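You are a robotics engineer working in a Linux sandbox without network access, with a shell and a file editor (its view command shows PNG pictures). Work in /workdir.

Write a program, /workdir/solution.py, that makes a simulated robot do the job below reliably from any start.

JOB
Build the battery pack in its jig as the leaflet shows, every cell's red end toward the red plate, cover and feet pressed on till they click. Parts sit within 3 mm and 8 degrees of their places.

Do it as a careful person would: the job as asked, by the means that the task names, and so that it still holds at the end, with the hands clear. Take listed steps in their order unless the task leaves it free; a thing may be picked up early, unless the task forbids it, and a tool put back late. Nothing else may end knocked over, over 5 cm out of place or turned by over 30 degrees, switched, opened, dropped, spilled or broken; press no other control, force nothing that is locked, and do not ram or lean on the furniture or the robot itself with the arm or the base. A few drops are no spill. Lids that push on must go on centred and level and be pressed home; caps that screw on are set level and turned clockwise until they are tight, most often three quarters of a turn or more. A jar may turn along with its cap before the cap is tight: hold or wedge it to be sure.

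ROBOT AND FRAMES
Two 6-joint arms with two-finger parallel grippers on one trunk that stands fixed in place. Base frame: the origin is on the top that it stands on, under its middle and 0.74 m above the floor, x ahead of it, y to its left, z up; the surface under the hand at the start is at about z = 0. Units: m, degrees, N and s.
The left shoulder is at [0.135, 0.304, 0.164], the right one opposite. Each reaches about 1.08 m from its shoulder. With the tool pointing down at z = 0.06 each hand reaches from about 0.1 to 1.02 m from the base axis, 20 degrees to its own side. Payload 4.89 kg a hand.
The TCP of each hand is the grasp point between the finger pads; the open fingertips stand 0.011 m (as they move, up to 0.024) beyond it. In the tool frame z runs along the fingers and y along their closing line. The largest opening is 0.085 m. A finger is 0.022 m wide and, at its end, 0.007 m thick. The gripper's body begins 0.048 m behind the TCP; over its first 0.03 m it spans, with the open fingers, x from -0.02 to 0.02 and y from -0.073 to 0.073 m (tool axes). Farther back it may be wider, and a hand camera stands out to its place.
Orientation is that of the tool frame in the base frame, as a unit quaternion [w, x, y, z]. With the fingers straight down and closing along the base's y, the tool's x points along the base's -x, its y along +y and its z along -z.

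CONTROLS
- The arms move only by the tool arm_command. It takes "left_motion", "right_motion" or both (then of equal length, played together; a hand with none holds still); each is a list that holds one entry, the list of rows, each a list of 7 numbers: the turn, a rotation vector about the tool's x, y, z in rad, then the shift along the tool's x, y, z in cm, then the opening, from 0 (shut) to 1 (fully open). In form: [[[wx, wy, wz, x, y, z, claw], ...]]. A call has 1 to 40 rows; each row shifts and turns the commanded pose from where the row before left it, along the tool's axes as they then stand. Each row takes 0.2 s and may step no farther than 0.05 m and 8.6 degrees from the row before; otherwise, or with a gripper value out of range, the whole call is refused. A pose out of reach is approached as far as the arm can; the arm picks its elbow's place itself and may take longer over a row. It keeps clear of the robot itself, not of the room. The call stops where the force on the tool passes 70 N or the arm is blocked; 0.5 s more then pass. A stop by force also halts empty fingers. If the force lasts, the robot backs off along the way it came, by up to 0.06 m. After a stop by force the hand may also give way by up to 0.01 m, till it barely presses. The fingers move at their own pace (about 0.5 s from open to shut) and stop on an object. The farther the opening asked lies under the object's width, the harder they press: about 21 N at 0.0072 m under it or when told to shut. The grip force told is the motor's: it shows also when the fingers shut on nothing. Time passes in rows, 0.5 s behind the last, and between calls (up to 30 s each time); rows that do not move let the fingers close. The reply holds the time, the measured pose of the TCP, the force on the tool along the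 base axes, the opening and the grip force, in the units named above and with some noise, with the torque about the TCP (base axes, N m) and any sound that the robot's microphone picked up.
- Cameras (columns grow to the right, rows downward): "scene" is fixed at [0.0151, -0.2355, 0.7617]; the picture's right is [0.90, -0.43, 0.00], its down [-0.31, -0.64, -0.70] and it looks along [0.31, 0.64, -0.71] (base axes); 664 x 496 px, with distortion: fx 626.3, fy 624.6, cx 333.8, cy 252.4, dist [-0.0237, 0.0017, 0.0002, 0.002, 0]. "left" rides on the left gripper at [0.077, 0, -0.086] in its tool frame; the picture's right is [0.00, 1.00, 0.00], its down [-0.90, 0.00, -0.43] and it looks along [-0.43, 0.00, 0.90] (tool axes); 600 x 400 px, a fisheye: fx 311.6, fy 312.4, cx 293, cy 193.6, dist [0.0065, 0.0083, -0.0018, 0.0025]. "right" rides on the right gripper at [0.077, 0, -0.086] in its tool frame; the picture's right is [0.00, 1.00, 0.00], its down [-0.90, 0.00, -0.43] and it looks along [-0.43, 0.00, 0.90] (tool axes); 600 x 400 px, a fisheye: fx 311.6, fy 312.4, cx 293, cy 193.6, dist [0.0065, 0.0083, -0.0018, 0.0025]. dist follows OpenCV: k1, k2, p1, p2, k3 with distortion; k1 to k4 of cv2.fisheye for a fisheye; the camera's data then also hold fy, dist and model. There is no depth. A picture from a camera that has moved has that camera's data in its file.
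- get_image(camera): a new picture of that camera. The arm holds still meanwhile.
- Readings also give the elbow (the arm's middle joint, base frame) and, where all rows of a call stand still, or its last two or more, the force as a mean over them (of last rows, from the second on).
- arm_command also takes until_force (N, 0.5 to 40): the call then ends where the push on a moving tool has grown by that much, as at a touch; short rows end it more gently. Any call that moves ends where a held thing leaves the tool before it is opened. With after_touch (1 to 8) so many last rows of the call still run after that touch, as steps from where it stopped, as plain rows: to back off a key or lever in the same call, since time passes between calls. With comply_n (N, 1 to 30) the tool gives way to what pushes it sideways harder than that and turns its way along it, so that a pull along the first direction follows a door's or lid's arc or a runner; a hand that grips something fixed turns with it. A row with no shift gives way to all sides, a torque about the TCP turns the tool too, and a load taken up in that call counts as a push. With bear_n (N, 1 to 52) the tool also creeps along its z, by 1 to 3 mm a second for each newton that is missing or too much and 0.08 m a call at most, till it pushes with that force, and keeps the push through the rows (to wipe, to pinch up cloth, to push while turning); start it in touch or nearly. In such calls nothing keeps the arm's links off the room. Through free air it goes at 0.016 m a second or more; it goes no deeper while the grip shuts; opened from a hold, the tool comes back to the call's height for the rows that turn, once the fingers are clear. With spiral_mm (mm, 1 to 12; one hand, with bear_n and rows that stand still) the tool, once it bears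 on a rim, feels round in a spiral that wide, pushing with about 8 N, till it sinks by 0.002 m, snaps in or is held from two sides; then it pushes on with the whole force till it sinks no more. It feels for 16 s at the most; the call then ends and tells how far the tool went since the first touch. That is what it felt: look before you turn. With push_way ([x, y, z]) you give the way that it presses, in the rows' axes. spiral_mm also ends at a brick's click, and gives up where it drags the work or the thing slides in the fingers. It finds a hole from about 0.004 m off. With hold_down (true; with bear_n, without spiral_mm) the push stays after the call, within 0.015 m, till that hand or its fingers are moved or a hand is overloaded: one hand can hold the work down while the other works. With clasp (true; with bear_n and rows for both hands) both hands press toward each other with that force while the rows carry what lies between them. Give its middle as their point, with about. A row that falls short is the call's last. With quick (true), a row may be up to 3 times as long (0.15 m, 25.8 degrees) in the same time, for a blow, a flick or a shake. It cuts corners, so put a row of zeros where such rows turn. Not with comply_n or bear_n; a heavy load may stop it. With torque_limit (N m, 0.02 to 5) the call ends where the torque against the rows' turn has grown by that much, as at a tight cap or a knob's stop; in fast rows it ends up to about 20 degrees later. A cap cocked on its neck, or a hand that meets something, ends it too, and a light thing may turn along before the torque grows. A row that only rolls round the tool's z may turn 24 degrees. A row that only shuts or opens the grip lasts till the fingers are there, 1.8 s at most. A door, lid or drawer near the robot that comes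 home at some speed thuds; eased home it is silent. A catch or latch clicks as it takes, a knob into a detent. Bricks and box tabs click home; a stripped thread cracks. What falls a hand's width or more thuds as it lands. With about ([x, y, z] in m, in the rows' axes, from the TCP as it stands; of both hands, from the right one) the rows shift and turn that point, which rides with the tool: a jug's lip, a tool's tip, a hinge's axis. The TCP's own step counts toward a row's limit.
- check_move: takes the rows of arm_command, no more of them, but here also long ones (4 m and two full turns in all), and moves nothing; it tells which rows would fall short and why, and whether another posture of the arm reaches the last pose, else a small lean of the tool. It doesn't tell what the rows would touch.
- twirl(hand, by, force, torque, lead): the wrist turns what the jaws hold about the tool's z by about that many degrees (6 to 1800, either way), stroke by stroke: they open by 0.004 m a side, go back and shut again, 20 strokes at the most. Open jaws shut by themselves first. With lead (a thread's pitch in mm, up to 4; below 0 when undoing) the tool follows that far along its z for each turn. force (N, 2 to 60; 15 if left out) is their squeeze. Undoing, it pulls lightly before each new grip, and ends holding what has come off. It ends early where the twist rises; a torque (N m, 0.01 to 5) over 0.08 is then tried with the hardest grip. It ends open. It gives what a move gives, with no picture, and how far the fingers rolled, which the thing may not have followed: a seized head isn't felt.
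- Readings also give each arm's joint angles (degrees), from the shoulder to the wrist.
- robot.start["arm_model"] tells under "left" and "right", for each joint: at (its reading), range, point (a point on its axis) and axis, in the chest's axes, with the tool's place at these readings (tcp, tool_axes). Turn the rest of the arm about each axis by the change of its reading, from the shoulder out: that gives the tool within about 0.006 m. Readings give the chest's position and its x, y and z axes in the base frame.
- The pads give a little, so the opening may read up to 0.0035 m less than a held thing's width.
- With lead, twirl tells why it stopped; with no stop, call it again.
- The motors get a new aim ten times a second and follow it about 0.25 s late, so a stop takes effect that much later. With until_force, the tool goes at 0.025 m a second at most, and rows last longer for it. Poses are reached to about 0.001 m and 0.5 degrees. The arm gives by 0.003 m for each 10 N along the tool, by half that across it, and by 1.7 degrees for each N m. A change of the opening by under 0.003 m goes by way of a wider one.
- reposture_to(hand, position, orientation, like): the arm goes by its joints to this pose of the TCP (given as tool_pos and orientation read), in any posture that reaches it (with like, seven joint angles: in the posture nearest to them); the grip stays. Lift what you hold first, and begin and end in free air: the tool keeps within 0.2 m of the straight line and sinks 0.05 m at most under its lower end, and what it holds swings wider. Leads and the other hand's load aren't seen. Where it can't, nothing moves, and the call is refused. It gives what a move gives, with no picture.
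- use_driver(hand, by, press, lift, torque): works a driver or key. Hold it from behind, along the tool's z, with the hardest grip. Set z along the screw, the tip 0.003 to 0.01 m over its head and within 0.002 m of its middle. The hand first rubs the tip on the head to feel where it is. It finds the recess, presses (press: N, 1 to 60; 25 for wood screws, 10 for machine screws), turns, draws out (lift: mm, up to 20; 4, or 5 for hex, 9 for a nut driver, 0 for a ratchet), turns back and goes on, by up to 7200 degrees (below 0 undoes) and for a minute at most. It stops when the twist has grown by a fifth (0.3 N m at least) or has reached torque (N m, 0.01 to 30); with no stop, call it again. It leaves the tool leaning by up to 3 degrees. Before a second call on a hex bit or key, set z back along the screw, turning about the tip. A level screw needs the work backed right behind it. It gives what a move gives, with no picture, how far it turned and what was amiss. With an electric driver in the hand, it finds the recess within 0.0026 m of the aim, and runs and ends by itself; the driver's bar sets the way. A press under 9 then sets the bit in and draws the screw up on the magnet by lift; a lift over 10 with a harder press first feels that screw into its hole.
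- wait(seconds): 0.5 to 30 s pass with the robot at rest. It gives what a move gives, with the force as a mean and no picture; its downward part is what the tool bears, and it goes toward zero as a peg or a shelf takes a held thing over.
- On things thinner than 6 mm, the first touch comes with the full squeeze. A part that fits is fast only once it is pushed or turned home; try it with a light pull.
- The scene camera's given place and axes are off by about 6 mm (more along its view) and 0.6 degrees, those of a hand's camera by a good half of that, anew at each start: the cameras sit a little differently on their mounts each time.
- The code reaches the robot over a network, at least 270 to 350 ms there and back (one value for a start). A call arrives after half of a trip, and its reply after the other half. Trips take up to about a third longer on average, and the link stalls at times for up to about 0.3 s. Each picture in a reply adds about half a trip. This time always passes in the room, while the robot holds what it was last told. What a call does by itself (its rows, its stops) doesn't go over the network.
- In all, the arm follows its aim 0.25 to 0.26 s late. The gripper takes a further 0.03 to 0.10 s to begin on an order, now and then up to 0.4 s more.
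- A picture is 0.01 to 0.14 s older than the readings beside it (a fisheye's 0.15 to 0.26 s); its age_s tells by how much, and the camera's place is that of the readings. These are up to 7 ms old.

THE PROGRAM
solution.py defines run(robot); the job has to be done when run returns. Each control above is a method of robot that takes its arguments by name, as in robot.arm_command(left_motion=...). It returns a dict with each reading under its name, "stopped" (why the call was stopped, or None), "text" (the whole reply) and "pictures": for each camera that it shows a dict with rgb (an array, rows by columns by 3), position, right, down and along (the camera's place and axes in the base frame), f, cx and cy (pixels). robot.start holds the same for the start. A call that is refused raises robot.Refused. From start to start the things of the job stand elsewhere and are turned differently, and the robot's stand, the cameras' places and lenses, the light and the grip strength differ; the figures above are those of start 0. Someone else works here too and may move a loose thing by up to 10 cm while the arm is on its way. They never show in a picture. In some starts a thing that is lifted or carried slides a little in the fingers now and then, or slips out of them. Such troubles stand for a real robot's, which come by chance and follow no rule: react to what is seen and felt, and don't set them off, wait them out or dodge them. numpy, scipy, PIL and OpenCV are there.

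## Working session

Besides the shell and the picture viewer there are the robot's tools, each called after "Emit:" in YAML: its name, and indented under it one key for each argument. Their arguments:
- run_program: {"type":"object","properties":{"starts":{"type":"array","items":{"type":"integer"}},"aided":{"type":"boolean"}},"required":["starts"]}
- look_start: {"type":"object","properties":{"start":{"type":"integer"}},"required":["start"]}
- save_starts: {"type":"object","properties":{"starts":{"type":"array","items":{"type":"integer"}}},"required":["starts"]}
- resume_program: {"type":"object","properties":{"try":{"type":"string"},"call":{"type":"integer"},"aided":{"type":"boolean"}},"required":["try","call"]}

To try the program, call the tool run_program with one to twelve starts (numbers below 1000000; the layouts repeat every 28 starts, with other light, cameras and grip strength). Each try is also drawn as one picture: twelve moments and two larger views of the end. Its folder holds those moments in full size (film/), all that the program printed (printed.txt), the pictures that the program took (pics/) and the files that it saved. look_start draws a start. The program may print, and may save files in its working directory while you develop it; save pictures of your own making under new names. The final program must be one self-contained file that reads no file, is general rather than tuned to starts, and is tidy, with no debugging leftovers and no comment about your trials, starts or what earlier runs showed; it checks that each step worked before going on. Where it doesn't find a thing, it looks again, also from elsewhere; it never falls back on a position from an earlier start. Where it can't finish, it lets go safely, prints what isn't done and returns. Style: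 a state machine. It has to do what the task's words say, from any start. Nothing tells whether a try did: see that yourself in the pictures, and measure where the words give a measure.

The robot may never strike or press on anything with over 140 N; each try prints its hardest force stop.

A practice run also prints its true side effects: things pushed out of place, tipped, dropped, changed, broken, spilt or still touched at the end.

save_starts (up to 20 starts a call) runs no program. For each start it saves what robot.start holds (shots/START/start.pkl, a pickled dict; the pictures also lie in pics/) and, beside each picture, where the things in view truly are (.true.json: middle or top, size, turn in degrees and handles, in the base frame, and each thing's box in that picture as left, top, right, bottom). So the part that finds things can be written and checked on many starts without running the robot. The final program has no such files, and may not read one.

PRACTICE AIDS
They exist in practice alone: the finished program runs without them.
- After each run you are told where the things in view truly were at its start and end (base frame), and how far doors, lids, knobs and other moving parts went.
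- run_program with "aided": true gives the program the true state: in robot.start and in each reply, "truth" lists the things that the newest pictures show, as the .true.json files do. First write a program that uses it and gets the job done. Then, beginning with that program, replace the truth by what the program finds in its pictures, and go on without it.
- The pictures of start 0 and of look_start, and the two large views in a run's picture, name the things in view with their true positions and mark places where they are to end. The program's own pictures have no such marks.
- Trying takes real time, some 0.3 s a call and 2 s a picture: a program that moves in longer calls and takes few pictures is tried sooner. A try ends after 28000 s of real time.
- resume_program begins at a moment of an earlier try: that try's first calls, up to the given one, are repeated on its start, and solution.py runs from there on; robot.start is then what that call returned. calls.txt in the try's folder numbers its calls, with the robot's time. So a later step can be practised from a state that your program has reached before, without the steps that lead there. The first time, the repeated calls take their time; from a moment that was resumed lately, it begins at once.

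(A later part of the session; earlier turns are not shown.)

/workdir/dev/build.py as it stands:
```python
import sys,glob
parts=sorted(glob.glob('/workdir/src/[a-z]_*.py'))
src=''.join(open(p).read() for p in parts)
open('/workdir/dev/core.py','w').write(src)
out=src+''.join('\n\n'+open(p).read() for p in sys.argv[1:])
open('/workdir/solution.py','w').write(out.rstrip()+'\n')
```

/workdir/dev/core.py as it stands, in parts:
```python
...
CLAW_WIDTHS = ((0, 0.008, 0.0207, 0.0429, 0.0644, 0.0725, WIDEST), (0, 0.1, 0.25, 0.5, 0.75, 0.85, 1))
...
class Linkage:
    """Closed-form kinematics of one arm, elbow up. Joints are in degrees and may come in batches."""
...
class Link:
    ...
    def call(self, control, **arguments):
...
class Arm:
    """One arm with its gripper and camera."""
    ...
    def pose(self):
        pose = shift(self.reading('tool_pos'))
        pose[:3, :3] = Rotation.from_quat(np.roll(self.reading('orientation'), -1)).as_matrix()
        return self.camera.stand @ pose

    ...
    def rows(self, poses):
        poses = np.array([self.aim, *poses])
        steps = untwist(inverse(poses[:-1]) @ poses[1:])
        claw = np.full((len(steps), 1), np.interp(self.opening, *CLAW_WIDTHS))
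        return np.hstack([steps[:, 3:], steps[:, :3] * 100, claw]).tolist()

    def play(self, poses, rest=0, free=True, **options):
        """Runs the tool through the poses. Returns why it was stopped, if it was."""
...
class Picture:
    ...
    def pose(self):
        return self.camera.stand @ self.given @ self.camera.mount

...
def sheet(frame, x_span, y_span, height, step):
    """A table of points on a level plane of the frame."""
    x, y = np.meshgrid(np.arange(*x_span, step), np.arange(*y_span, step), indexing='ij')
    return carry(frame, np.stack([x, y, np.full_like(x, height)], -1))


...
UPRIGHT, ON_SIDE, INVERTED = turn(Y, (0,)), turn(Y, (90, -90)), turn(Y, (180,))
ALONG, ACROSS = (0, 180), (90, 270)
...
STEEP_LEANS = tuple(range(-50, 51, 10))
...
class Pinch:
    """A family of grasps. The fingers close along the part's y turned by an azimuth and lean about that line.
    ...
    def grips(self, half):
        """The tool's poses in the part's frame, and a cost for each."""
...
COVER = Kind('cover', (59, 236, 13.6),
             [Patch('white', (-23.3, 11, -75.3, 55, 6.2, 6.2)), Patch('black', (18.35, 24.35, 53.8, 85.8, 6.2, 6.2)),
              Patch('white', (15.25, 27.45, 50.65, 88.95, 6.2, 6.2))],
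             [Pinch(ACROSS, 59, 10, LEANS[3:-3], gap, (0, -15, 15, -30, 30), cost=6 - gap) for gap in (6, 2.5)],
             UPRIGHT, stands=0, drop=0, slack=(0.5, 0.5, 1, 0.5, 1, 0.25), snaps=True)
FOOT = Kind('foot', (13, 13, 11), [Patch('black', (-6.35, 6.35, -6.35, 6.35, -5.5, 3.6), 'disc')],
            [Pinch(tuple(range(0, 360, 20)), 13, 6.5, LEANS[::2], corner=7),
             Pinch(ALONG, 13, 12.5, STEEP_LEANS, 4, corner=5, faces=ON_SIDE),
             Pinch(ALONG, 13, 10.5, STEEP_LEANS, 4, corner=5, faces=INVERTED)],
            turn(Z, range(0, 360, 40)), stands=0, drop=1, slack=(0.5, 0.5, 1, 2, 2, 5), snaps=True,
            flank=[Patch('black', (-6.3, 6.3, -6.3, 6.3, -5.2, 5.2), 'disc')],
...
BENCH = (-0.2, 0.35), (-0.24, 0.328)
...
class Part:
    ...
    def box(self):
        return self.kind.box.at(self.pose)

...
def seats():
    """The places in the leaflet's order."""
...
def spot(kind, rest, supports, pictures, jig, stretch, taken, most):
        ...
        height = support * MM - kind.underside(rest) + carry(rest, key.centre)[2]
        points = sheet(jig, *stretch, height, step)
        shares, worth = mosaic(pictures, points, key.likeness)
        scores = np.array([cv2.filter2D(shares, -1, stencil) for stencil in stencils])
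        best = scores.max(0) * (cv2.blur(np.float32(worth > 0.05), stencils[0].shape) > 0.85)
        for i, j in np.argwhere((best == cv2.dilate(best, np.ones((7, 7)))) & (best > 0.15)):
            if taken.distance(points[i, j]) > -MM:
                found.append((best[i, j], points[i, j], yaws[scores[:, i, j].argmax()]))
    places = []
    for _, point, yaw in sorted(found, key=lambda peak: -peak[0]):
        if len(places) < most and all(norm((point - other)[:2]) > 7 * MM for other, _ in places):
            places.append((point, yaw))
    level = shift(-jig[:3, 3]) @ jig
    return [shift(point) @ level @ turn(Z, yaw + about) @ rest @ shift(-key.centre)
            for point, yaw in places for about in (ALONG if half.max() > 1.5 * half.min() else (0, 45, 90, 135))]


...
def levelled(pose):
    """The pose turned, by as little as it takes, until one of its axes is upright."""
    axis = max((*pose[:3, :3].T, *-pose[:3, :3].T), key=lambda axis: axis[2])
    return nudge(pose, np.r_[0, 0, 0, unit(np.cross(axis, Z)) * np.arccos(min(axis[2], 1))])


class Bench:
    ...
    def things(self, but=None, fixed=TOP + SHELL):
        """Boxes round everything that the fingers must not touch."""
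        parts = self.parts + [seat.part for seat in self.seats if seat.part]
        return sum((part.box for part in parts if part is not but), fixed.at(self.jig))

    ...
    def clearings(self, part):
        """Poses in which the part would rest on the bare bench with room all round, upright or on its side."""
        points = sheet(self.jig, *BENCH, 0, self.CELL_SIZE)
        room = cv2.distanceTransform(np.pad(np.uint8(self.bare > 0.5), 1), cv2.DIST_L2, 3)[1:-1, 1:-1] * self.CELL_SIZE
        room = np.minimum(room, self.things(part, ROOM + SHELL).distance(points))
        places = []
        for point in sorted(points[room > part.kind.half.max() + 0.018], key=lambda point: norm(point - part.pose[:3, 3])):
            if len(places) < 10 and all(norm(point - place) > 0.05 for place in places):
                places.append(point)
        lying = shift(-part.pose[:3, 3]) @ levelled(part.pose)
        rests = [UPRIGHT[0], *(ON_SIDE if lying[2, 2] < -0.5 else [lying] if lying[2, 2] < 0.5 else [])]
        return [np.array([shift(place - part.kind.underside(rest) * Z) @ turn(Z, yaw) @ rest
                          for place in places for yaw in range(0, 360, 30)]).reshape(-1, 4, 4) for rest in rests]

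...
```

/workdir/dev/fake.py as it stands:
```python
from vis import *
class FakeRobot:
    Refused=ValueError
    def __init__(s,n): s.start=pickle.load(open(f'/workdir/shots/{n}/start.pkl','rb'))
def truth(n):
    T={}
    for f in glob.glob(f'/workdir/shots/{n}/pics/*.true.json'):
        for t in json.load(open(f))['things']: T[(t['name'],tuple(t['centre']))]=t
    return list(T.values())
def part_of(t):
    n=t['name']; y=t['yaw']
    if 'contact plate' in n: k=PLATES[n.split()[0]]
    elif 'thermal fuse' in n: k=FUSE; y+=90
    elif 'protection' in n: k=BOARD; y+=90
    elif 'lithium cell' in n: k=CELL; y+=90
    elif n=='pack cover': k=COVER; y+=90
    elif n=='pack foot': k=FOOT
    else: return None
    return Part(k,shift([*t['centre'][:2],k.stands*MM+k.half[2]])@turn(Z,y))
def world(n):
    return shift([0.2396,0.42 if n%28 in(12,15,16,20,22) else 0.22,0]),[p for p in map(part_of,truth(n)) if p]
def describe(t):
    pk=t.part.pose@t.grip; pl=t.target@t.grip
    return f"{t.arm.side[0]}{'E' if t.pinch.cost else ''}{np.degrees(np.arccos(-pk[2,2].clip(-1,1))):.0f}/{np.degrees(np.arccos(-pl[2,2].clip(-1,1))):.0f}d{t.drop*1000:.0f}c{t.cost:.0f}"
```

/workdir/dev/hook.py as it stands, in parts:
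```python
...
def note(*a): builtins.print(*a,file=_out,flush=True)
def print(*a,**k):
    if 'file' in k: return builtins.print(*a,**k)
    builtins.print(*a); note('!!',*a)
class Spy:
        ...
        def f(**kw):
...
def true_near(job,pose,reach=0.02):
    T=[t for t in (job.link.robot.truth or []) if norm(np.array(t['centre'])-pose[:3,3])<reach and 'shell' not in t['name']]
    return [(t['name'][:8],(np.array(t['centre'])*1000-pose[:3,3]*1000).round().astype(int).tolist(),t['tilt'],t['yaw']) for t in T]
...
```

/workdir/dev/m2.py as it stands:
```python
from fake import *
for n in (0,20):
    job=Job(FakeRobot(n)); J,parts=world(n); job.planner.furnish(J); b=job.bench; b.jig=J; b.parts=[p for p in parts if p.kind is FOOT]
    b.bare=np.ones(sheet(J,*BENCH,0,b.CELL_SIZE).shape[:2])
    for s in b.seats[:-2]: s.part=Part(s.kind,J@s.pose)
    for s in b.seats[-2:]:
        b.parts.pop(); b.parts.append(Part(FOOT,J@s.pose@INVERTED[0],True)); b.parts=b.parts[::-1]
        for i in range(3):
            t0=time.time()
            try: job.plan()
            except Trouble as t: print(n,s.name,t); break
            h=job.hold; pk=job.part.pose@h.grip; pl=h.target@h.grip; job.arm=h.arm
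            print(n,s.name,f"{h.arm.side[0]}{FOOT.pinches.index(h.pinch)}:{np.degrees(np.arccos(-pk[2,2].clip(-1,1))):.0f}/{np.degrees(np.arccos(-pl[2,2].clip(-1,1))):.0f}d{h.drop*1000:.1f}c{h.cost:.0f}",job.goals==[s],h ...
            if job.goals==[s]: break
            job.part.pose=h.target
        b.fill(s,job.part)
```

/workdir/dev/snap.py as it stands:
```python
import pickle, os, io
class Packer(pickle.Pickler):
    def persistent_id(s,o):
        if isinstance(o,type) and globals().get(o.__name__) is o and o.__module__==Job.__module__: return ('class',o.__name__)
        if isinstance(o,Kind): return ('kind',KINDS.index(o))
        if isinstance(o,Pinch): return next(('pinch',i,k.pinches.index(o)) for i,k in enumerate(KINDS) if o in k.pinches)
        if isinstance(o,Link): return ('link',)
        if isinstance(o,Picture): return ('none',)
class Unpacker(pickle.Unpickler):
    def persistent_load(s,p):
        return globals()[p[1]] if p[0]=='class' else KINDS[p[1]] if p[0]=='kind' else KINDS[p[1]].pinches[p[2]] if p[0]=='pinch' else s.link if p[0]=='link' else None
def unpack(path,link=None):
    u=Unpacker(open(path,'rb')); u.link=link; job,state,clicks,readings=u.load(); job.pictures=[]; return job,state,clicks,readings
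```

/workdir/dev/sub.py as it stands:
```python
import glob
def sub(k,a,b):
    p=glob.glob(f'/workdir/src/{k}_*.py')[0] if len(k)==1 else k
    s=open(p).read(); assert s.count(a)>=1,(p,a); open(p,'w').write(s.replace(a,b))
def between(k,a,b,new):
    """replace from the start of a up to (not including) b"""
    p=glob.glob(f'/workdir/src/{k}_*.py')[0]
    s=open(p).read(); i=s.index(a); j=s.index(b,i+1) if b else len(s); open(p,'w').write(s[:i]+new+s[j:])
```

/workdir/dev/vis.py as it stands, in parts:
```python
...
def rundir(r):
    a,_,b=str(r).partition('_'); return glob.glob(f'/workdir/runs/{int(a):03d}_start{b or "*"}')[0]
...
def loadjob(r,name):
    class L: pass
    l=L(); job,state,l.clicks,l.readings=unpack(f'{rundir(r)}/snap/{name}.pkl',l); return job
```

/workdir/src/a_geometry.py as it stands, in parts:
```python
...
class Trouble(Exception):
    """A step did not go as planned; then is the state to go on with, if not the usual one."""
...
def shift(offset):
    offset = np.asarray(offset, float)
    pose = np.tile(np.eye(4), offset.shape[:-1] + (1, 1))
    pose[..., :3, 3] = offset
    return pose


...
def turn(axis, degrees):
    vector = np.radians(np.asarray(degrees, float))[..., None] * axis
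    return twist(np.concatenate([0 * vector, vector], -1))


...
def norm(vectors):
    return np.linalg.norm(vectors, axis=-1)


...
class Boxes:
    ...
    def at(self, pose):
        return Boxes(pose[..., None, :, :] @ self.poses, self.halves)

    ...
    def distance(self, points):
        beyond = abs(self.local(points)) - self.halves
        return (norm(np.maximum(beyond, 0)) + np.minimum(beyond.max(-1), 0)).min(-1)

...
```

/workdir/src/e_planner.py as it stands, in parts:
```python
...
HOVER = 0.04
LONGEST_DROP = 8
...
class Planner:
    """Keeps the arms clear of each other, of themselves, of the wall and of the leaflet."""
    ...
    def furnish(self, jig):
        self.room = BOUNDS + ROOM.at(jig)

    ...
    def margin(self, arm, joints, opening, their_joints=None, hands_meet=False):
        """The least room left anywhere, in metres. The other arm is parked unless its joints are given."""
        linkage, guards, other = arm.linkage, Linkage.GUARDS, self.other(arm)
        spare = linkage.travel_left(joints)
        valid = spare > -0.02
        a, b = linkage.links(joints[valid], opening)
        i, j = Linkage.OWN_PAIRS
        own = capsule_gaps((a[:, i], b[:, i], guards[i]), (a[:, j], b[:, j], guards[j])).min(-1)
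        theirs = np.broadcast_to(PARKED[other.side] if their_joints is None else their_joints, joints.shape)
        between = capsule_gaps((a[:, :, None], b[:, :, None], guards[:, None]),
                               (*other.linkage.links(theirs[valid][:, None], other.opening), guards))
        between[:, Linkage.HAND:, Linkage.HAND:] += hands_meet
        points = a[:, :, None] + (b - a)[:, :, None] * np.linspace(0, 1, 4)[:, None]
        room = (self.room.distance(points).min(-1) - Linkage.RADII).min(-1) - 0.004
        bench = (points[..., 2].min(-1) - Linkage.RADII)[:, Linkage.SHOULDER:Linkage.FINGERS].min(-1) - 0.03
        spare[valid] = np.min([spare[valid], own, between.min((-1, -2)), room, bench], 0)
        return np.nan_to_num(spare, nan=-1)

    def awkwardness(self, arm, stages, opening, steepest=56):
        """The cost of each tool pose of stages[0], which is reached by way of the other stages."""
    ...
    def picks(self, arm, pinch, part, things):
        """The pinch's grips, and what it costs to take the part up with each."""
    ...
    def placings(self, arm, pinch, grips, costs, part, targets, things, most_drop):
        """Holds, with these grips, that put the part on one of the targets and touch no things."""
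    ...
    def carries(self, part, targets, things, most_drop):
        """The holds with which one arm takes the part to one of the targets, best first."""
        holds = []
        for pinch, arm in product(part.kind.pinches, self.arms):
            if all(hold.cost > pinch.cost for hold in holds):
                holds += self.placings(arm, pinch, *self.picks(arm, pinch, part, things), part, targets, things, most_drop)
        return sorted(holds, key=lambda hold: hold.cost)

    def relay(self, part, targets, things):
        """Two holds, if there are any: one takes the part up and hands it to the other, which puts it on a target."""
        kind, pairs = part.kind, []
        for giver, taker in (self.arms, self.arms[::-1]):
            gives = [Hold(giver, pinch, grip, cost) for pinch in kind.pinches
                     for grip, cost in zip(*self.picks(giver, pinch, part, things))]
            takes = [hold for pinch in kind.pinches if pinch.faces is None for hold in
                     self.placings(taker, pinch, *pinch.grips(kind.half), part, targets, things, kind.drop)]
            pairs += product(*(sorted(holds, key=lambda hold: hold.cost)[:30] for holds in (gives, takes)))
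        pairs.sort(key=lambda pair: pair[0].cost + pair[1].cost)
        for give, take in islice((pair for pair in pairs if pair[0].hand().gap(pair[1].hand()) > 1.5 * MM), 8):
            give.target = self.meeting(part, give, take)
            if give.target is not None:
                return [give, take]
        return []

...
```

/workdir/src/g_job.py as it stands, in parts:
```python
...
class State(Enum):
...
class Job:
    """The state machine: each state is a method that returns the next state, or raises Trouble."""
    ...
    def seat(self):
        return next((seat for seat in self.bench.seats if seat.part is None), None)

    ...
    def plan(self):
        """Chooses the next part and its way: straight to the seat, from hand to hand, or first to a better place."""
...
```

```bash
cd /workdir; head -30 runs/028_start42/out.txt | cut -c1-170; cd dev; python3 - <<'E'
from fake import *
for t in truth(14): 
    if 'plate' in t['name']: print(t['name'],t['centre'],t['yaw'])
import os
sn=sorted([f[:-4] for f in os.listdir(rundir('28_42')+'/snap') if 'PLAN' in f],key=lambda f:int(f.split('_')[0])); print(sn)
job=loadjob('28_42',sn[-1]); print([(p.kind.name,p.pose[:3,3].round(3)) for p in job.bench.parts if 'plate' in p.kind.name])
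job.planner.furnish(job.bench.jig); job.planner.clear_height=0.045
print(job.plan()); h=job.hold; pk=job.part.pose@h.grip; pl=h.target@h.grip
print(f"{h.arm.side[0]}{job.part.kind.pinches.index(h.pinch)}:{np.degrees(np.arccos(-pk[2,2].clip(-1,1))):.0f}/{np.degrees(np.arccos(-pl[2,2].clip(-1,1))):.0f}d{h.drop*1000:.1f}c{h.cost:.0f}",job.goals)
E
```

```text
calibrated left 5 47 0.09 [ 0.  -1.  -0.5  0.8 -0.2  2. ] [240.2 219.7   0.    0.    0.   -1. ]
calibrated right 5 42 0.16 [-0.2  0.1  2.3 -4.6 -7.4 -2. ] [239.7 219.7   0.    0.    0.   -1.9]
searched 6 []
black plate right pinch 0 cost 1.2 drop 4.0 ['Seat']
  hover [-0.3 -0.7  1. ] 1.0 0.84 [('black co', [0, 1, 0], 0, -23.0), ('contact ', [0, 1, -8], 0, -113.0)]
  w 0.0053 in hand [ 0.1 -0.1  0.4  0.1 29.6 -1. ] 0.39 0.39 0.38 jig 7 [-0.4 -0.2] [('black co', [0, 0, -2], 0, -90.0)]
  feel 4.0 [ 0.2 -0.4  5.3] clicks 0
  press -0.2 clicks 0
  press -0.2 clicks 0
red plate right pinch 0 cost 4.6 drop 4.0 ['Seat']
  hover [-0.7  0.   6.4] 1.0 0.86 [('red cont', [1, 0, 0], 0, -23.0)]
  w 0.005 in hand [ 0.8 -0.2 -0.8 -0.6  2.5 -2. ] 0.43 0.75 0.73 jig 8 [ 0.  -0.2] [('red cont', [1, 1, 0], 1, -90.0)]
  feel 4.0 [0.7 0.4 3.5] clicks 0
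  press -0.1 clicks 0
  press -0.1 clicks 0
  seated [ 0.5 -1.   0.9 -5.9 -5.2 -0.9] 0.88 0.88 [('red cont', [1, 1, 0], 0, -90.0)]
yellow plate right pinch 0 cost 0.3 drop 0.5 ['Seat']
  hover [-0.4 -0.1 -2. ] 1.0 0.89 [('yellow c', [0, 0, 0], 0, -23.0)]
  w 0.0054 in hand [ 1.1 -0.2 -0.4 -0.5 -3.7 -2.2] 0.39 0.73 0.73 jig 8 [ 0.2 -0.3] [('yellow c', [0, 0, 0], 1, -90.0)]
  feel 0.5 [0.  0.1 0.2] clicks 0
  press -0.4 clicks 0
  press -0.4 clicks 0
  seated [-0.1 -0.6  0.6  2.1 -3.1  6.4] 0.87 0.86 [('yellow c', [1, 0, 0], 0, -90.0)]
blue plate right pinch 1 cost 17.2 drop 6.5 ['Seat']
blue plate right pinch 1 cost 17.2 drop 6.5 ['Seat']
blue plate left pinch 1 cost 17.7 drop 7.0 ['Seat']
blue plate left pinch 1 cost 18.2 drop 7.0 ['Seat']
blue plate left pinch 1 cost 23.7 drop 7.5 ['Seat']
blue plate right pinch 1 cost 22.6 drop 7.5 ['Seat']
blue plate right pinch 2 cost 22.7 drop 7.5 ['Seat']
black contact plate [0.235, 0.448, 0.013] -23.0
blue contact plate [0.161, 0.479, 0.013] -23.0
yellow contact plate [0.272, 0.432, 0.013] -23.0
red contact plate [0.198, 0.463, 0.013] -23.0
['52_PLAN', '77_PLAN', '101_PLAN', '127_PLAN', '132_PLAN', '137_PLAN', '144_PLAN', '149_PLAN', '154_PLAN', '159_PLAN', '164_PLAN', '169_PLAN', '174_PLAN', '179_PLAN', '184_PLAN', '189_PLAN', '194_PLAN', '199_PLAN', '204_PLAN', '209_PLAN', '214_PLAN', '219_PLAN', '224_PLAN', '229_PLAN', '234_PLAN', '239_PLAN', '244_PLAN', '249_PLAN', '254_PLAN', '259_PLAN', '269_PLAN', '278_PLAN', '287_PLAN', '296_PLAN', '305_PLAN', '314_PLAN', '323_PLAN']
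[('blue plate', array([0.161, 0.478, 0.013]))]Traceback (most recent call last):
  File "<stdin>", line 8, in <module>
  File "/workdir/dev/core.py", line 1532, in plan
    raise Trouble(f'there is no way to take the {kind.name} to its seat')
core.Trouble: there is no way to take the blue plate to its seat
```

```bash
cd /workdir/dev; cat > m3.py <<'E'
from fake import *
for n in (0,20):
    job=Job(FakeRobot(n)); J,parts=world(n); P=job.planner; P.furnish(J); b=job.bench; b.jig=J; b.parts=[]
    b.bare=np.ones(sheet(J,*BENCH,0,b.CELL_SIZE).shape[:2])
    for s in b.seats[:-2]: s.part=Part(s.kind,J@s.pose)
    for s in b.seats[-2:]:
        part=Part(FOOT,J@s.pose@INVERTED[0],True); things=b.things()
        for a in job.arms:
            g,c=P.picks(a,FOOT.pinches[2],part,things); t=part.pose@g
            print(n,s.name,a.side,[(int(round(np.degrees(np.arctan2(x[0,2],-x[2,2])))),int(k)) for x,k in zip(t,c)])
        cl=b.clearings(part); print([len(c) for c in cl])
        for places in cl:
            hs=P.carries(part,places,things,20); print(len(hs),[(h.arm.side[0],FOOT.pinches.index(h.pinch),round(h.drop*1000,1),round(h.cost)) for h in hs[:4]])
E
python3 m3.py
```

```text
0 foot 1 left []
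0 foot 1 right []
[120, 120, 120]
0 []
0 []
0 []
0 foot 2 left []
0 foot 2 right []
[120, 120, 120]
0 []
0 []
0 []
20 foot 1 left []
20 foot 1 right []
[120, 120, 120]
0 []
0 []
0 []
20 foot 2 left []
20 foot 2 right []
[120, 120, 120]
0 []
0 []
0 []
```

```bash
cd /workdir/dev; python3 - <<'E'
from sub import *
sub('d',"Pinch(ALONG, 13, 10.5, STEEP_LEANS, 4, corner=5, faces=INVERTED)","Pinch(ALONG, 13, 9.5, STEEP_LEANS, 4, corner=5, faces=INVERTED)")
E
python3 build.py snap.py hook.py; python3 m3.py; python3 m2.py
```

```text
0 foot 1 left [(-10, 6), (-20, 1), (-30, 3), (-40, 5), (-50, 9), (-30, 9), (-20, 5), (-10, 2)]
0 foot 1 right [(20, 9), (10, 2), (0, 2), (-10, 2), (-20, 1), (-30, 3), (-40, 5), (-50, 9), (-50, 14), (-40, 5), (-30, 3), (-20, 1), (-10, 2), (0, 2), (10, 2), (20, 2)]
[120, 120, 120]
0 []
34 [('r', 2, np.float64(5.5), 16), ('r', 2, np.float64(5.5), 16), ('r', 2, np.float64(5.5), 16), ('r', 2, np.float64(5.5), 16)]
0 []
0 foot 2 left [(50, 14), (40, 5), (30, 3), (20, 2), (10, 0), (0, 0), (-10, 0), (-20, 1), (-30, 3), (-40, 5), (-50, 9), (-50, 14), (-40, 5), (-30, 3), (-20, 1), (-10, 0), (0, 0), (10, 0), (20, 2), (30, 3), (40, 5), (50, 9)]
0 foot 2 right [(20, 1), (10, 0), (0, 0), (-10, 0), (-20, 1), (-30, 3), (-40, 5), (-50, 9), (-50, 14), (-40, 5), (-30, 3), (-20, 1), (-10, 0), (0, 0), (10, 0), (20, 1)]
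[120, 120, 120]
0 []
68 [('l', 2, np.float64(5.5), 16), ('l', 2, np.float64(5.5), 16), ('l', 2, np.float64(5.5), 16), ('r', 2, np.float64(5.5), 16)]
34 [('l', 2, np.float64(5.5), 16), ('l', 2, np.float64(5.5), 16), ('l', 2, np.float64(5.5), 16), ('l', 2, np.float64(5.5), 16)]
20 foot 1 left [(-10, 1), (-20, 1), (-30, 3), (-40, 5), (-50, 9), (-50, 14), (-40, 5), (-30, 3), (-20, 1), (-10, 1)]
20 foot 1 right []
[120, 120, 120]
0 []
32 [('l', 2, np.float64(5.5), 16), ('l', 2, np.float64(5.5), 16), ('l', 2, np.float64(5.5), 16), ('l', 2, np.float64(5.5), 16)]
0 []
20 foot 2 left [(-10, 7), (-20, 1), (-30, 3), (-40, 5), (-50, 9), (-40, 12), (-30, 8), (-20, 4), (-10, 1)]
20 foot 2 right [(10, 2), (0, 3), (-10, 2), (-20, 1), (-30, 3), (-40, 5), (-50, 9), (-50, 14), (-40, 5), (-30, 3), (-20, 1), (-10, 2), (0, 3), (10, 2), (20, 3)]
[120, 120, 120]
0 []
72 [('r', 2, np.float64(5.5), 16), ('r', 2, np.float64(5.5), 16), ('r', 2, np.float64(5.5), 16), ('r', 2, np.float64(5.5), 16)]
0 []
0 foot 1 there is no way to take the foot to its seat
0 foot 2 there is no way to take the foot to its seat
20 foot 1 there is no way to take the foot to its seat
20 foot 2 there is no way to take the foot to its seat
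```

```bash
cd /workdir/dev; cat > m3.py <<'E'
from fake import *
for n in (0,20):
    job=Job(FakeRobot(n)); J,parts=world(n); P=job.planner; P.furnish(J); b=job.bench; b.jig=J; b.parts=[]
    b.bare=np.ones(sheet(J,*BENCH,0,b.CELL_SIZE).shape[:2])
    for s in b.seats[:-2]: s.part=Part(s.kind,J@s.pose)
    for s in b.seats[-2:-1]:
        part=Part(FOOT,J@s.pose@INVERTED[0],True); things=b.things()
        for places in b.clearings(part):
            hs=P.carries(part,places,things,20)
            for h in hs[::3]:
                there=Part(FOOT,h.target); t0=time.time()
                h2=P.carries(there,b.clearings(there)[0],things,20)
                print(h.target[:2,3].round(2),(h.target[:2,2]).round(1),round(h.cost,1),[len(P.picks(a,FOOT.pinches[1],there,things)[0]) for a in job.arms],[(round(x.drop*1000,1),round(x.cost)) for x in h2[:1]],'%.1f'%(time.time()-t0))
E
python3 m3.py
```

```text
[0.23 0.38] [-1.  0.] 16.3 [2, 2] [] 0.3
[0.31 0.32] [-0.9  0.5] 16.4 [10, 12] [] 0.3
[0.31 0.26] [-0.5  0.9] 16.5 [10, 10] [] 0.3
[0.13 0.35] [-1.  0.] 18.1 [0, 2] [] 0.3
[0.31 0.26] [-1.  0.] 18.9 [10, 15] [] 0.3
[0.13 0.29] [-0.9  0.5] 19.2 [2, 5] [] 0.3
[0.17 0.26] [-1.  0.] 19.5 [3, 9] [] 0.3
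[0.23 0.38] [-0.9  0.5] 19.7 [2, 2] [] 0.3
[0.18 0.37] [-0.5  0.9] 19.8 [3, 5] [] 0.3
[0.31 0.32] [0. 1.] 19.9 [10, 10] [] 0.3
[0.23 0.38] [0. 1.] 19.9 [0, 4] [] 0.3
[0.17 0.32] [-0.9 -0.5] 23.0 [0, 2] [] 0.3
[0.28 0.58] [ 0.9 -0.5] 16.1 [18, 0] [] 0.4
[0.31 0.52] [-0.9 -0.5] 16.2 [10, 0] [] 0.3
[0.31 0.52] [-1.  0.] 16.3 [10, 0] [] 0.3
[0.28 0.58] [-1.  0.] 16.3 [10, 0] [] 0.3
[0.31 0.52] [-0.9  0.5] 16.3 [10, 0] [] 0.3
[0.28 0.58] [-0.9  0.5] 16.3 [18, 0] [] 0.4
[0.23 0.58] [ 0.9 -0.5] 16.6 [7, 0] [] 0.3
[0.31 0.46] [-0. -1.] 19.4 [6, 4] [] 0.3
[0.17 0.52] [-1.  0.] 19.5 [2, 0] [] 0.3
[0.18 0.57] [-0.9  0.5] 19.6 [1, 0] [] 0.3
[0.31 0.52] [0. 1.] 20.4 [8, 2] [] 0.3
```

```bash
cd /workdir/dev; cat > m3.py <<'E'
from fake import *
n=0
job=Job(FakeRobot(n)); J,parts=world(n); P=job.planner; P.furnish(J); b=job.bench; b.jig=J; b.parts=[]
b.bare=np.ones(sheet(J,*BENCH,0,b.CELL_SIZE).shape[:2]); things=b.things()
for yw in (0,90,180,270):
    there=Part(FOOT,shift([0.33,0.26,0.0065])@turn(Z,yw)@ON_SIDE[0])
    cl=b.clearings(there)[0]
    for a in job.arms:
        g,c=P.picks(a,FOOT.pinches[1],there,things)
        tools=cl[:,None]@g
        print(yw,a.side,np.degrees(np.arccos(-g[:,2,2])).round(),np.isfinite(P.awkwardness(a,[tools],0.02)).sum(0),len(list(P.placings(a,FOOT.pinches[1],g,c,there,cl,things,20))))
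E
python3 m3.py
```

```text
0 left [100.  90.  80.  70.  60.  50.  80.  90. 100.] [0 0 0 0 0 0 0 0 0] 0
0 right [120. 110. 100.  90.  80.  70.  60.  50.  60.  70.  80.  90. 100. 110. 120. 130.] [0 0 0 0 0 0 0 0 0 0 0 0 0 0 0 0] 0
90 left [120. 110. 100.  90.  80.  70.  60.  60.  70.  80.  90. 100. 110. 120. 130. 140.] [0 0 0 0 0 0 0 0 0 0 0 0 0 0 0 0] 0
90 right [120. 110. 100.  90.  80.  70.  60.  60.  70.  80.  90. 100. 110. 120. 130. 140.] [0 0 0 0 0 0 0 0 0 0 0 0 0 0 0 0] 0
180 left [100.  90.  80.  80.  90. 100. 110. 120. 130.] [0 0 0 0 0 0 0 0 0] 0
180 right [120. 110. 100.  90.  80.  70.  60.  50.  60.  70.  80.  90. 100. 110. 120. 130.] [0 0 0 0 0 0 0 0 0 0 0 0 0 0 0 0] 0
270 left [120. 110. 100.  90.  80.  70.  60.  50.  40.  60.  70.  80.  90. 100. 110. 120.] [0 0 0 0 0 0 0 0 0 0 0 0 0 0 0 0] 0
270 right [120. 110. 100.  90.  80.  70.  60.  50.  40.  60.  70.  80.  90. 100. 110. 120.] [0 0 0 0 0 0 0 0 0 0 0 0 0 0 0 0] 0
```

```bash
cd /workdir/dev; python3 - <<'E'
from sub import *
sub('e',"""        bench = (points[..., 2].min(-1) - Linkage.RADII)[:, Linkage.SHOULDER:Linkage.FINGERS].min(-1) - 0.03
""","""        heights = points[..., 2].min(-1) - Linkage.RADII
        bench = np.minimum(heights[:, Linkage.SHOULDER:Linkage.HAND].min(-1) - 0.03,
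                           heights[:, Linkage.HAND:Linkage.FINGERS].min(-1) - 0.012)
""")
E
python3 build.py snap.py hook.py; python3 m3.py; python3 m2.py
```

```text
0 left [100.  90.  80.  70.  60.  50.  80.  90. 100.] [0 0 0 0 0 0 0 0 0] 0
0 right [130. 120. 110. 100.  90.  80.  70.  60.  50.  50.  60.  70.  80.  90. 100. 110. 120. 130.] [ 0  0  0  0  0  0  0  0  0 49  0  0  0  0  0  0  0  0] 40
90 left [130. 120. 110. 100.  90.  80.  70.  60.  60.  70.  80.  90. 100. 110. 120. 130. 140.] [0 0 0 0 0 0 0 0 0 0 0 0 0 0 0 0 0] 0
90 right [130. 120. 110. 100.  90.  80.  70.  60.  60.  70.  80.  90. 100. 110. 120. 130. 140.] [0 0 0 0 0 0 0 0 0 0 0 0 0 0 0 0 0] 0
180 left [100.  90.  80.  80.  90. 100. 110. 120. 130.] [0 0 0 0 0 0 0 0 0] 0
180 right [130. 120. 110. 100.  90.  80.  70.  60.  50.  50.  60.  70.  80.  90. 100. 110. 120. 130.] [ 0  0  0  0  0  0  0  0  0 49  0  0  0  0  0  0  0  0] 40
270 left [120. 110. 100.  90.  80.  70.  60.  50.  40.  50.  60.  70.  80.  90. 100. 110. 120.] [ 0  0  0  0  0  0  0  0 66 57  0  0  0  0  0  0  0] 40
270 right [120. 110. 100.  90.  80.  70.  60.  50.  40.  50.  60.  70.  80.  90. 100. 110. 120.] [ 0  0  0  0  0  0  0  0 79 49  0  0  0  0  0  0  0] 40
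0 foot 1 there is no way to take the foot to its seat
0 foot 2 r2:40/50d5.5c11 False [0.2   0.02  0.007] 0.0 7s
0 foot 2 r1:40/50d6.5c13 False [0.324 0.02  0.006] 1.0 3s
0 foot 2 r0:0/0d0.0c0 True [0.232 0.122 0.035] 1.0 1s
20 foot 1 l2:40/50d5.5c12 False [0.284 0.58  0.007] 0.0 14s
20 foot 1 l1:40/50d6.5c13 False [0.308 0.484 0.006] 1.0 2s
20 foot 1 l0:10/10d0.0c1 True [0.232 0.518 0.035] 1.0 0s
20 foot 2 there is no way to take the foot to its seat
```

```bash
cd /workdir/dev; python3 - <<'E'
from sub import *
between('g',"        for places in self.bench.clearings(part):\n            for hold in planner.carries(part, places","    def approach","""        for places in self.bench.clearings(part):
            for hold in planner.carries(part, places, things, LONGEST_DROP)[:12]:
                if part.pose[2, 2] < -0.5 or self.leads_on(Part(kind, hold.target), targets, things):
                    return [hold, None]
        return []

    def leads_on(self, part, targets, things):
        \"\"\"Whether a part that is set down so could next go to its seat or, if it lies, be stood up.\"\"\"
        planner = self.planner
        return (planner.carries(part, targets, things, part.kind.drop) or planner.relay(part, targets, things)
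                or part.pose[2, 2] < 0.5 and planner.carries(part, self.bench.clearings(part)[0], things, LONGEST_DROP))

""")
E
sed -i 's/for i in range(3)/for i in range(5)/' m2.py; python3 build.py snap.py hook.py; python3 m2.py; ls ../runs/028_start31/snap | sort -n | tail -14 | tr '\n' ' '
```

```text
0 foot 1 r2:40/50d5.5c11 False [0.232 0.38  0.007] 0.0 2s
0 foot 1 r0:10/10d0.0c2 True [0.232 0.318 0.035] 1.0 20s
0 foot 2 l2:40/50d5.5c11 False [0.232 0.06  0.007] 0.0 2s
0 foot 2 l1:0/0d0.0c0 False [0.232 0.008 0.007] 0.0 16s
0 foot 2 l1:50/40d4.5c16 False [0.32  0.008 0.006] 1.0 4s
0 foot 2 l0:0/0d0.0c0 True [0.232 0.122 0.035] 1.0 1s
20 foot 1 l2:40/50d5.5c11 False [0.308 0.464 0.007] 0.0 1s
20 foot 1 l1:10/10d0.0c1 False [0.384 0.508 0.007] -0.0 13s
20 foot 1 r1:40/50d6.5c14 False [0.316 0.488 0.006] 1.0 2s
20 foot 1 l0:10/10d0.0c1 True [0.232 0.518 0.035] 1.0 0s
20 foot 2 r2:40/50d5.5c11 False [0.2   0.22  0.007] 0.0 2s
20 foot 2 r1:0/0d0.0c0 False [0.276 0.204 0.007] 0.0 15s
20 foot 2 r1:40/50d6.5c13 False [0.232 0.228 0.006] 1.0 3s
20 foot 2 r0:10/10d0.0c1 True [0.232 0.322 0.035] 1.0 1s
503_CHECK.pkl 503_PLAN.pkl 507_GRASP.pkl 515_RECOVER.pkl 516_SEARCH.pkl 525_APPROACH.pkl 525_PLAN.pkl 529_GRASP.pkl 533_CARRY.pkl 535_INSERT.pkl 541_PRESS.pkl 556_CHECK.pkl 556_FINISH.pkl 556_PLAN.pkl 
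```

```bash
cd /workdir/dev; python3 - <<'E'
from sub import *
sub('g',"""LONGEST_DROP)[:12]:
                if part.pose[2, 2] < -0.5 or self.leads_on(""","""LONGEST_DROP)[:60]:
                if self.leads_on(""")
sub('g',"""        planner = self.planner
        return (planner.carries(part, targets, things, part.kind.drop) or planner.relay(part, targets, things)
                or part.pose[2, 2] < 0.5 and planner.carries(part, self.bench.clearings(part)[0], things, LONGEST_DROP))
""","""        planner = self.planner
        return (planner.carries(part, targets, things, part.kind.drop)
                or part.pose[2, 2] < 0.5 and planner.carries(part, self.bench.clearings(part)[0], things, LONGEST_DROP)
                or planner.relay(part, targets, things))
""")
E
python3 build.py snap.py hook.py; python3 m2.py
```

```text
0 foot 1 there is no way to take the foot to its seat
0 foot 2 r2:40/50d5.5c11 False [0.2   0.02  0.007] 0.0 5s
0 foot 2 r1:40/50d6.5c13 False [0.324 0.02  0.006] 1.0 3s
0 foot 2 r0:0/0d0.0c0 True [0.232 0.122 0.035] 1.0 1s
20 foot 1 l2:40/50d5.5c12 False [0.284 0.58  0.007] 0.0 13s
20 foot 1 l1:40/50d6.5c13 False [0.308 0.484 0.006] 1.0 2s
20 foot 1 l0:10/10d0.0c1 True [0.232 0.518 0.035] 1.0 0s
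20 foot 2 r2:40/50d5.5c12 False [0.2   0.22  0.007] 0.0 39s
20 foot 2 l1:40/50d6.5c13 False [0.276 0.204 0.006] 1.0 3s
20 foot 2 l0:10/10d0.0c1 True [0.232 0.322 0.035] 1.0 1s
```

```bash
cd /workdir/dev; python3 - <<'E'
from sub import *
between('f',"        places = []\n        for point in sorted(points[room","        lying = ","""        places, start = [], part.pose[:3, 3]
        for point in sorted(points[room > part.kind.half.max() + 0.018], key=lambda point: norm(point - start)):
            if len(places) < 12 and all(norm(point - place) > 0.03 + 0.3 * norm(point - start) for place in places):
                places.append(point)
""")
sub('f',"lying = shift(-part.pose[:3, 3]) @ levelled(part.pose)","lying = shift(-start) @ levelled(part.pose)")
E
python3 build.py snap.py hook.py; python3 m2.py; cat > m4.py <<'E'
from fake import *
for n in (0,20):
  job=Job(FakeRobot(n)); J,parts=world(n); P=job.planner; P.furnish(J); b=job.bench; b.jig=J; b.parts=[]
  for s in b.seats[:-2]: s.part=Part(s.kind,J@s.pose)
  things=b.things(); g,c=FOOT.pinches[1].grips(FOOT.half); g=g[-g[:,2,2]>0.6]
  ys=np.arange(J[1,3]+0.3,J[1,3]-0.25,-0.06); print('      ',*['%8.2f'%y for y in ys])
  for x in np.arange(0.5,0.05,-0.06):
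    row=[]
    for y in ys:
        s=''
        for yw in range(0,360,45):
            pose=shift([x,y,0.0065])@turn(Z,yw)@ON_SIDE[0]; t=pose@g
            ok=[np.isfinite(P.awkwardness(a,[t,t@shift(-HOVER*Z)],0.021)).any() for a in job.arms]
            s+='.lrb'[ok[0]+2*ok[1]]
        row.append(s)
    print('%5.2f '%x,*row)
E
python3 m4.py
```

```text
0 foot 1 there is no way to take the foot to its seat
0 foot 2 l2:40/50d5.5c11 False [0.368 0.076 0.007] 0.0 4s
0 foot 2 l1:40/50d6.5c13 False [0.468 0.108 0.006] 1.0 3s
0 foot 2 l0:0/0d0.0c0 True [0.232 0.122 0.035] 1.0 1s
20 foot 1 l2:40/50d5.5c11 False [0.368 0.56  0.007] 0.0 2s
20 foot 1 l1:40/50d6.5c13 False [0.436 0.532 0.006] 1.0 2s
20 foot 1 l0:10/10d0.0c1 True [0.232 0.518 0.035] 1.0 0s
20 foot 2 r2:40/50d5.5c11 False [0.368 0.276 0.007] 0.0 26s
20 foot 2 l1:40/50d6.5c13 False [0.384 0.236 0.006] 1.0 3s
20 foot 2 l0:10/10d0.0c1 True [0.232 0.322 0.035] 1.0 1s
           0.52     0.46     0.40     0.34     0.28     0.22     0.16     0.10     0.04    -0.02
 0.50  .....b.. .....b.. ....rb.. ....bb.. ...bbb.. ...bbb.. ...bbb.. ...bbb.. ...bbb.. ...bbb..
 0.44  .....rb. .....bb. .....bb. .....bb. ...rrbb. ...rbbb. ..bbbbb. ..bbbbb. ..bbbbb. ..bbbbr.
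 0.38  ......bl ......bb .....rbb .....bbb .....bbb .lr.rbbb .bbrbbbb .bbbbbbb .bbbbbbb .bbbbbrb
 0.32  ......bb ......bb ......bb b....rbb b....bbb bbb.rbbb bbbrbbbb bbbrbbbb bbbbbbbb bbbbbbbb
 0.26  ......rb ......rb ......bb b.....bb b....bbb bb..rbbb bb.rllbb bbrrlbbb bbbb.bbb bbbb.bbb
 0.20  .......b .......b r.....lb b.....bb br...lbb bb...lbb bb..l.bb bbr.l.bb bbrr.rbb bbbl.rlb
 0.14  ........ ........ ........ b.....bb b....lbb br...llb bb..l.bb bbr...bb bbr...bb bbb...lb
 0.08  ........ ........ ........ ........ r....llb b...lllb br..l..b br.....b b....... b.......
           0.72     0.66     0.60     0.54     0.48     0.42     0.36     0.30     0.24     0.18
 0.50  .....l.. ....ll.. ....ll.. ...llb.. ...l.b.. ...lrb.. ...lbb.. ...bbb.. ...bbb.. ...bbb..
 0.44  .....ll. ....lll. ......l. ...l.rb. ..ll.bb. ..ll.bb. ..l..bb. ..lr.bb. ..lrbbb. ..bbbbb.
 0.38  ......ll ....l.ll ......bl ...l..bl .lll..bl .ll...bb .ll..bbb .ll..bbb .ll.rbbb .bbrbbbb
 0.32  ......ll ......ll l.....bl l..l..bb lll...bb lll...bb bll...bb bll..bbb bll.rbbb bbbrrbbb
 0.26  .......l l......l l.....rl ll.l..rb lll...rb lll...bb bl....bb bl...rbb bb...bbb bb.rrlbb
 0.20  .......l l...l..l l......l ll.....b ll.....b bl.....b bl....bb bl....bb bb...lbb bb....bb
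 0.14  .......l l...l... l......r ll...... ll...... ........ b......b b....lbb br...llb bb....bb
 0.08  ........ l...l... l....... ll.l.... ........ ........ ........ r....llb b....llb br..l..b
```

```bash
cd /workdir/dev; python3 - <<'E'
from sub import *
sub('g',"planner.carries(part, places, things, LONGEST_DROP)[:60]:","planner.carries(part, planner.handy(kind, places), things, LONGEST_DROP)[:12]:")
sub('e',"""    def relay(self""","""    def handy(self, kind, places):
        \"\"\"Those of the places in which the part stands upright, or lies so that an arm could stand it up.\"\"\"
        fine = places[:, 2, 2] > 0.5
        for pinch, arm in product([pinch for pinch in kind.pinches if pinch.faces is ON_SIDE], self.arms):
            grips = pinch.grips(kind.half)[0]
            tools = places[~fine, None] @ grips[grips[:, 2, 2] < -0.6]
            fine[~fine] = np.isfinite(self.awkwardness(arm, [tools, tools @ shift(-HOVER * Z)], pinch.opening)).any(-1)
        return places[fine]

    def relay(self""")
E
python3 build.py snap.py hook.py; python3 m2.py
```

```text
0 foot 1 there is no way to take the foot to its seat
0 foot 2 l2:40/50d5.5c11 False [0.368 0.076 0.007] 0.0 3s
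0 foot 2 l1:40/50d6.5c13 False [0.468 0.108 0.006] 1.0 3s
0 foot 2 l0:0/0d0.0c0 True [0.232 0.122 0.035] 1.0 1s
20 foot 1 l2:40/50d5.5c11 False [0.368 0.56  0.007] 0.0 2s
20 foot 1 l1:40/50d6.5c13 False [0.436 0.532 0.006] 1.0 2s
20 foot 1 l0:10/10d0.0c1 True [0.232 0.518 0.035] 1.0 0s
20 foot 2 r2:40/50d5.5c11 False [0.368 0.276 0.007] 0.0 2s
20 foot 2 l1:40/50d6.5c13 False [0.384 0.236 0.006] 1.0 3s
20 foot 2 l0:10/10d0.0c1 True [0.232 0.322 0.035] 1.0 1s
```

```bash
cd /workdir/dev; cat > m3.py <<'E'
from fake import *
n=0
job=Job(FakeRobot(n)); J,parts=world(n); P=job.planner; P.furnish(J); b=job.bench; b.jig=J; b.parts=[]
b.bare=np.ones(sheet(J,*BENCH,0,b.CELL_SIZE).shape[:2])
for s in b.seats[:-2]: s.part=Part(s.kind,J@s.pose)
s=b.seats[-2]
part=Part(FOOT,J@s.pose@INVERTED[0],True); things=b.things()
cl=b.clearings(part); print(cl[0][::12,:2,3].round(2).tolist())
for places in cl[1:]:
    h=P.handy(FOOT,places); hs=P.carries(part,h,things,8); print(len(h),len(hs))
    for x in hs[:12]: print(x.target[:2,3].round(2),x.target[:2,2].round(1),bool(job.leads_on(Part(FOOT,x.target),J@s.pose@FOOT.symmetries,things)))
E
python3 m3.py
```

```text
[[0.17, 0.32], [0.23, 0.38], [0.31, 0.32], [0.18, 0.37], [0.29, 0.38], [0.17, 0.26], [0.31, 0.25], [0.11, 0.34], [0.2, 0.44], [0.27, 0.44], [0.37, 0.36], [0.1, 0.27]]
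54 5
[0.31 0.25] [-0.9 -0.5] False
[0.31 0.25] [-1.  0.] False
[0.31 0.25] [-0.9 -0.5] False
[0.31 0.25] [-1.  0.] False
[0.31 0.25] [-0.9 -0.5] False
54 0
```

```bash
cd /workdir/dev; python3 - <<'E'
from sub import *
sub('f',"if len(places) < 12 and all(norm(point - place) > 0.03 + 0.3 * norm(point - start) for place in places):","if len(places) < 20 and all(norm(point - place) > 0.035 + 0.15 * norm(point - start) for place in places):")
E
python3 build.py snap.py hook.py; cat > m3.py <<'E'
from fake import *
import os
for r in ('28_31','28_33','28_36','26_12','26_22'):
  sn=sorted([f[:-4] for f in os.listdir(rundir(r)+'/snap') if 'FINISH' in f])[0]
  for k in (-2,-1):
    job=loadjob(r,sn); b=job.bench; J=b.jig; job.planner.furnish(J); b.parts=[]
    b.bare=np.maximum(b.bare,COVER.box.at(shift([0.472,J[1,3],0])).distance(sheet(J,*BENCH,0,b.CELL_SIZE))<0.005) if 0 else b.bare
    s=b.seats[k]; s.part=None; s.presses=2; b.parts.append(Part(FOOT,J@s.pose@INVERTED[0],True)); o=[]
    if k==-2: print(r,[tuple(p) for p in b.clearings(b.parts[0])[0][::12,:2,3].round(2).tolist()])
    for i in range(5):
        t0=time.time()
        try: job.plan()
        except Trouble as t: o.append('NONE'); break
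        h=job.hold; pk=job.part.pose@h.grip; pl=h.target@h.grip; job.arm=h.arm
        o.append(f"{h.arm.side[0]}{FOOT.pinches.index(h.pinch)}:{np.degrees(np.arccos(-pk[2,2].clip(-1,1))):.0f}/{np.degrees(np.arccos(-pl[2,2].clip(-1,1))):.0f}d{h.drop*1000:.1f}c{h.cost:.0f} {h.target[:2,3].round(2)} %.0fs"%(time.time()-t0))
        if job.goals==[s]: break
        job.part.pose=h.target
    print('  ',s.name,*o,flush=True)
E
python3 m3.py
```

```text
28_31 [(0.17, 0.32), (0.21, 0.38), (0.17, 0.26), (0.16, 0.37), (0.12, 0.29), (0.18, 0.42), (0.12, 0.23), (0.22, 0.46), (0.17, 0.18), (0.38, 0.37), (0.07, 0.33), (0.07, 0.26), (0.15, 0.48), (0.27, 0.5), (0.42, 0.42), (0.12, 0.12), (0.46, 0.37), (0.31, 0.09), (0.23, 0.06), (0.46, 0.5)]
   foot 1 r2:40/50d5.5c11 [0.31 0.09] 3s r1:50/40d4.5c17 [0.46 0.05] 3s r0:10/10d0.0c1 [0.23 0.32] 1s
   foot 2 l2:40/50d5.5c11 [0.34 0.03] 3s l1:40/50d6.5c13 [0.47 0.06] 3s l0:0/0d0.0c0 [0.23 0.12] 1s
28_33 [(0.17, 0.32), (0.23, 0.38), (0.18, 0.36), (0.17, 0.27), (0.19, 0.42), (0.13, 0.34), (0.12, 0.29), (0.17, 0.21), (0.35, 0.38), (0.23, 0.46), (0.12, 0.23), (0.07, 0.32), (0.16, 0.47), (0.29, 0.48), (0.17, 0.15), (0.41, 0.38), (0.43, 0.32), (0.2, 0.52), (0.36, 0.52), (0.11, 0.52)]
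   foot 1 NONE
   foot 2 l2:40/50d5.5c11 [0.36 0.09] 3s l1:40/50d6.5c13 [0.47 0.07] 3s l0:0/0d0.0c0 [0.23 0.12] 1s
28_36 [(0.17, 0.32), (0.27, 0.38), (0.17, 0.27), (0.31, 0.34), (0.14, 0.36), (0.12, 0.29), (0.32, 0.4), (0.17, 0.21), (0.36, 0.34), (0.12, 0.23), (0.16, 0.45), (0.07, 0.32), (0.22, 0.48), (0.39, 0.4), (0.17, 0.15), (0.36, 0.46), (0.28, 0.52), (0.1, 0.15), (0.16, 0.52), (0.46, 0.41)]
   foot 1 r2:40/50d5.5c11 [0.1  0.15] 3s l1:40/50d6.5c13 [0.09 0.11] 2s r0:10/10d0.0c1 [0.23 0.32] 0s
   foot 2 l2:40/50d5.5c11 [0.38 0.05] 4s l1:40/50d6.5c13 [0.47 0.1 ] 3s l0:0/0d0.0c0 [0.23 0.12] 1s
26_12 [(0.17, 0.52), (0.23, 0.58), (0.18, 0.57), (0.31, 0.53), (0.28, 0.58), (0.17, 0.47), (0.13, 0.55), (0.34, 0.58), (0.17, 0.41), (0.18, 0.63), (0.12, 0.61), (0.38, 0.54), (0.08, 0.53), (0.17, 0.35), (0.39, 0.61), (0.15, 0.69), (0.28, 0.72), (0.09, 0.67), (0.35, 0.7), (0.45, 0.57)]
   foot 1 l2:40/50d5.5c11 [0.34 0.58] 2s l1:40/50d6.5c13 [0.42 0.54] 2s l0:10/10d0.0c1 [0.23 0.52] 0s
   foot 2 r2:40/50d5.5c11 [0.39 0.24] 3s r1:40/50d6.5c18 [0.33 0.53] 2s l0:10/10d0.0c1 [0.23 0.32] 0s
26_22 [(0.25, 0.58), (0.17, 0.49), (0.18, 0.57), (0.3, 0.57), (0.14, 0.53), (0.17, 0.44), (0.35, 0.55), (0.16, 0.62), (0.11, 0.58), (0.32, 0.62), (0.07, 0.54), (0.38, 0.6), (0.41, 0.53), (0.1, 0.65), (0.17, 0.32), (0.14, 0.71), (0.46, 0.58), (0.39, 0.69), (0.08, 0.32), (0.06, 0.72)]
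   foot 1 l2:40/50d5.5c11 [0.1  0.65] 2s l1:40/50d6.5c13 [0.48 0.57] 2s l0:10/10d0.0c1 [0.23 0.52] 0s
   foot 2 r2:40/50d5.5c11 [0.15 0.22] 3s l1:40/50d6.5c13 [0.11 0.21] 3s l0:10/10d0.0c1 [0.23 0.32] 1s
```

```bash
cd /workdir/dev; python3 - <<'E'
from sub import *
sub('f',"if len(places) < 20 and all(norm(point - place) > 0.035 + 0.15 * norm(point - start) for place in places):","if all(norm(point - place) > 0.035 + 0.2 * norm(point - start) for place in places):")
E
cat > drop.py <<'E'
# practice harness: opens the fingers once per part, to exercise the recovery
_rng=np.random.default_rng(globals().get('SEED',int(time.time())%100000)); _count={}; _armed=[None]; _state=[None]
def meddle(job,state):
    _state[0]=state; seat=job.seat
    if job.setbacks>=globals().get('GIVE_UP',7): note('HARNESS gives up'); return State.FINISH
    if state is State.GRASP and job.goals==[seat] and _count.get(seat.name,0)<TIMES(seat):
        _count[seat.name]=_count.get(seat.name,0)+1; _armed[0]=State.GRASP if _rng.random()<globals().get('LIFT',0.35) else State.CARRY
        job.setbacks=0
    if state is State.PLAN and job.link.robot.truth and _state[1:]:
        _state.pop(); name=_state.pop()
        note('  FOUND',[(p.pose[:3,3].round(3).tolist(),round(p.pose[2,2],2),true_near(job,p.pose,0.012)) for p in job.bench.parts if p.kind.name==name and p.fallen])
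    if state is State.SEARCH and job.bench.upset and not _state[1:]: _state.extend([list(job.bench.upset)[0].name,0])
_follow=Arm.follow
def _fol(self,poses,rest=2):
    if self.load is None or _armed[0] is not _state[0]: return _follow(self,poses,rest)
    poses=(list(poses)+[poses[-1]]*rest)[:36]
    k=len(poses)-1 if _armed[0] is State.GRASP else int(_rng.integers(0,len(poses)-1)); _armed[0]=None
    note('DROP',_state[0].name,k,len(poses),poses[k][:3,3].round(3))
    poses=(poses+[poses[-1]]*3)[:k+3]; rows=self.rows(poses); c=float(np.interp(self.width+0.008,*CLAW_WIDTHS))
    for r in rows[k:]: r[6]=c
    rep=self.link.call('arm_command',**{f'{self.side}_motion':[rows]}); self.aim=self.pose if rep['stopped'] else poses[-1]
    self.play([self.aim],2,free=False)
    raise Trouble('harness drop')
Arm.follow=_fol
E
cat > x.py <<'E'
RESUME='/workdir/runs/028_start31/snap/541_PRESS.pkl'
Planner.clear_height=0.053
E
cd ..; python3 dev/build.py dev/snap.py dev/hook.py dev/x.py
```

```text
(no output)
```

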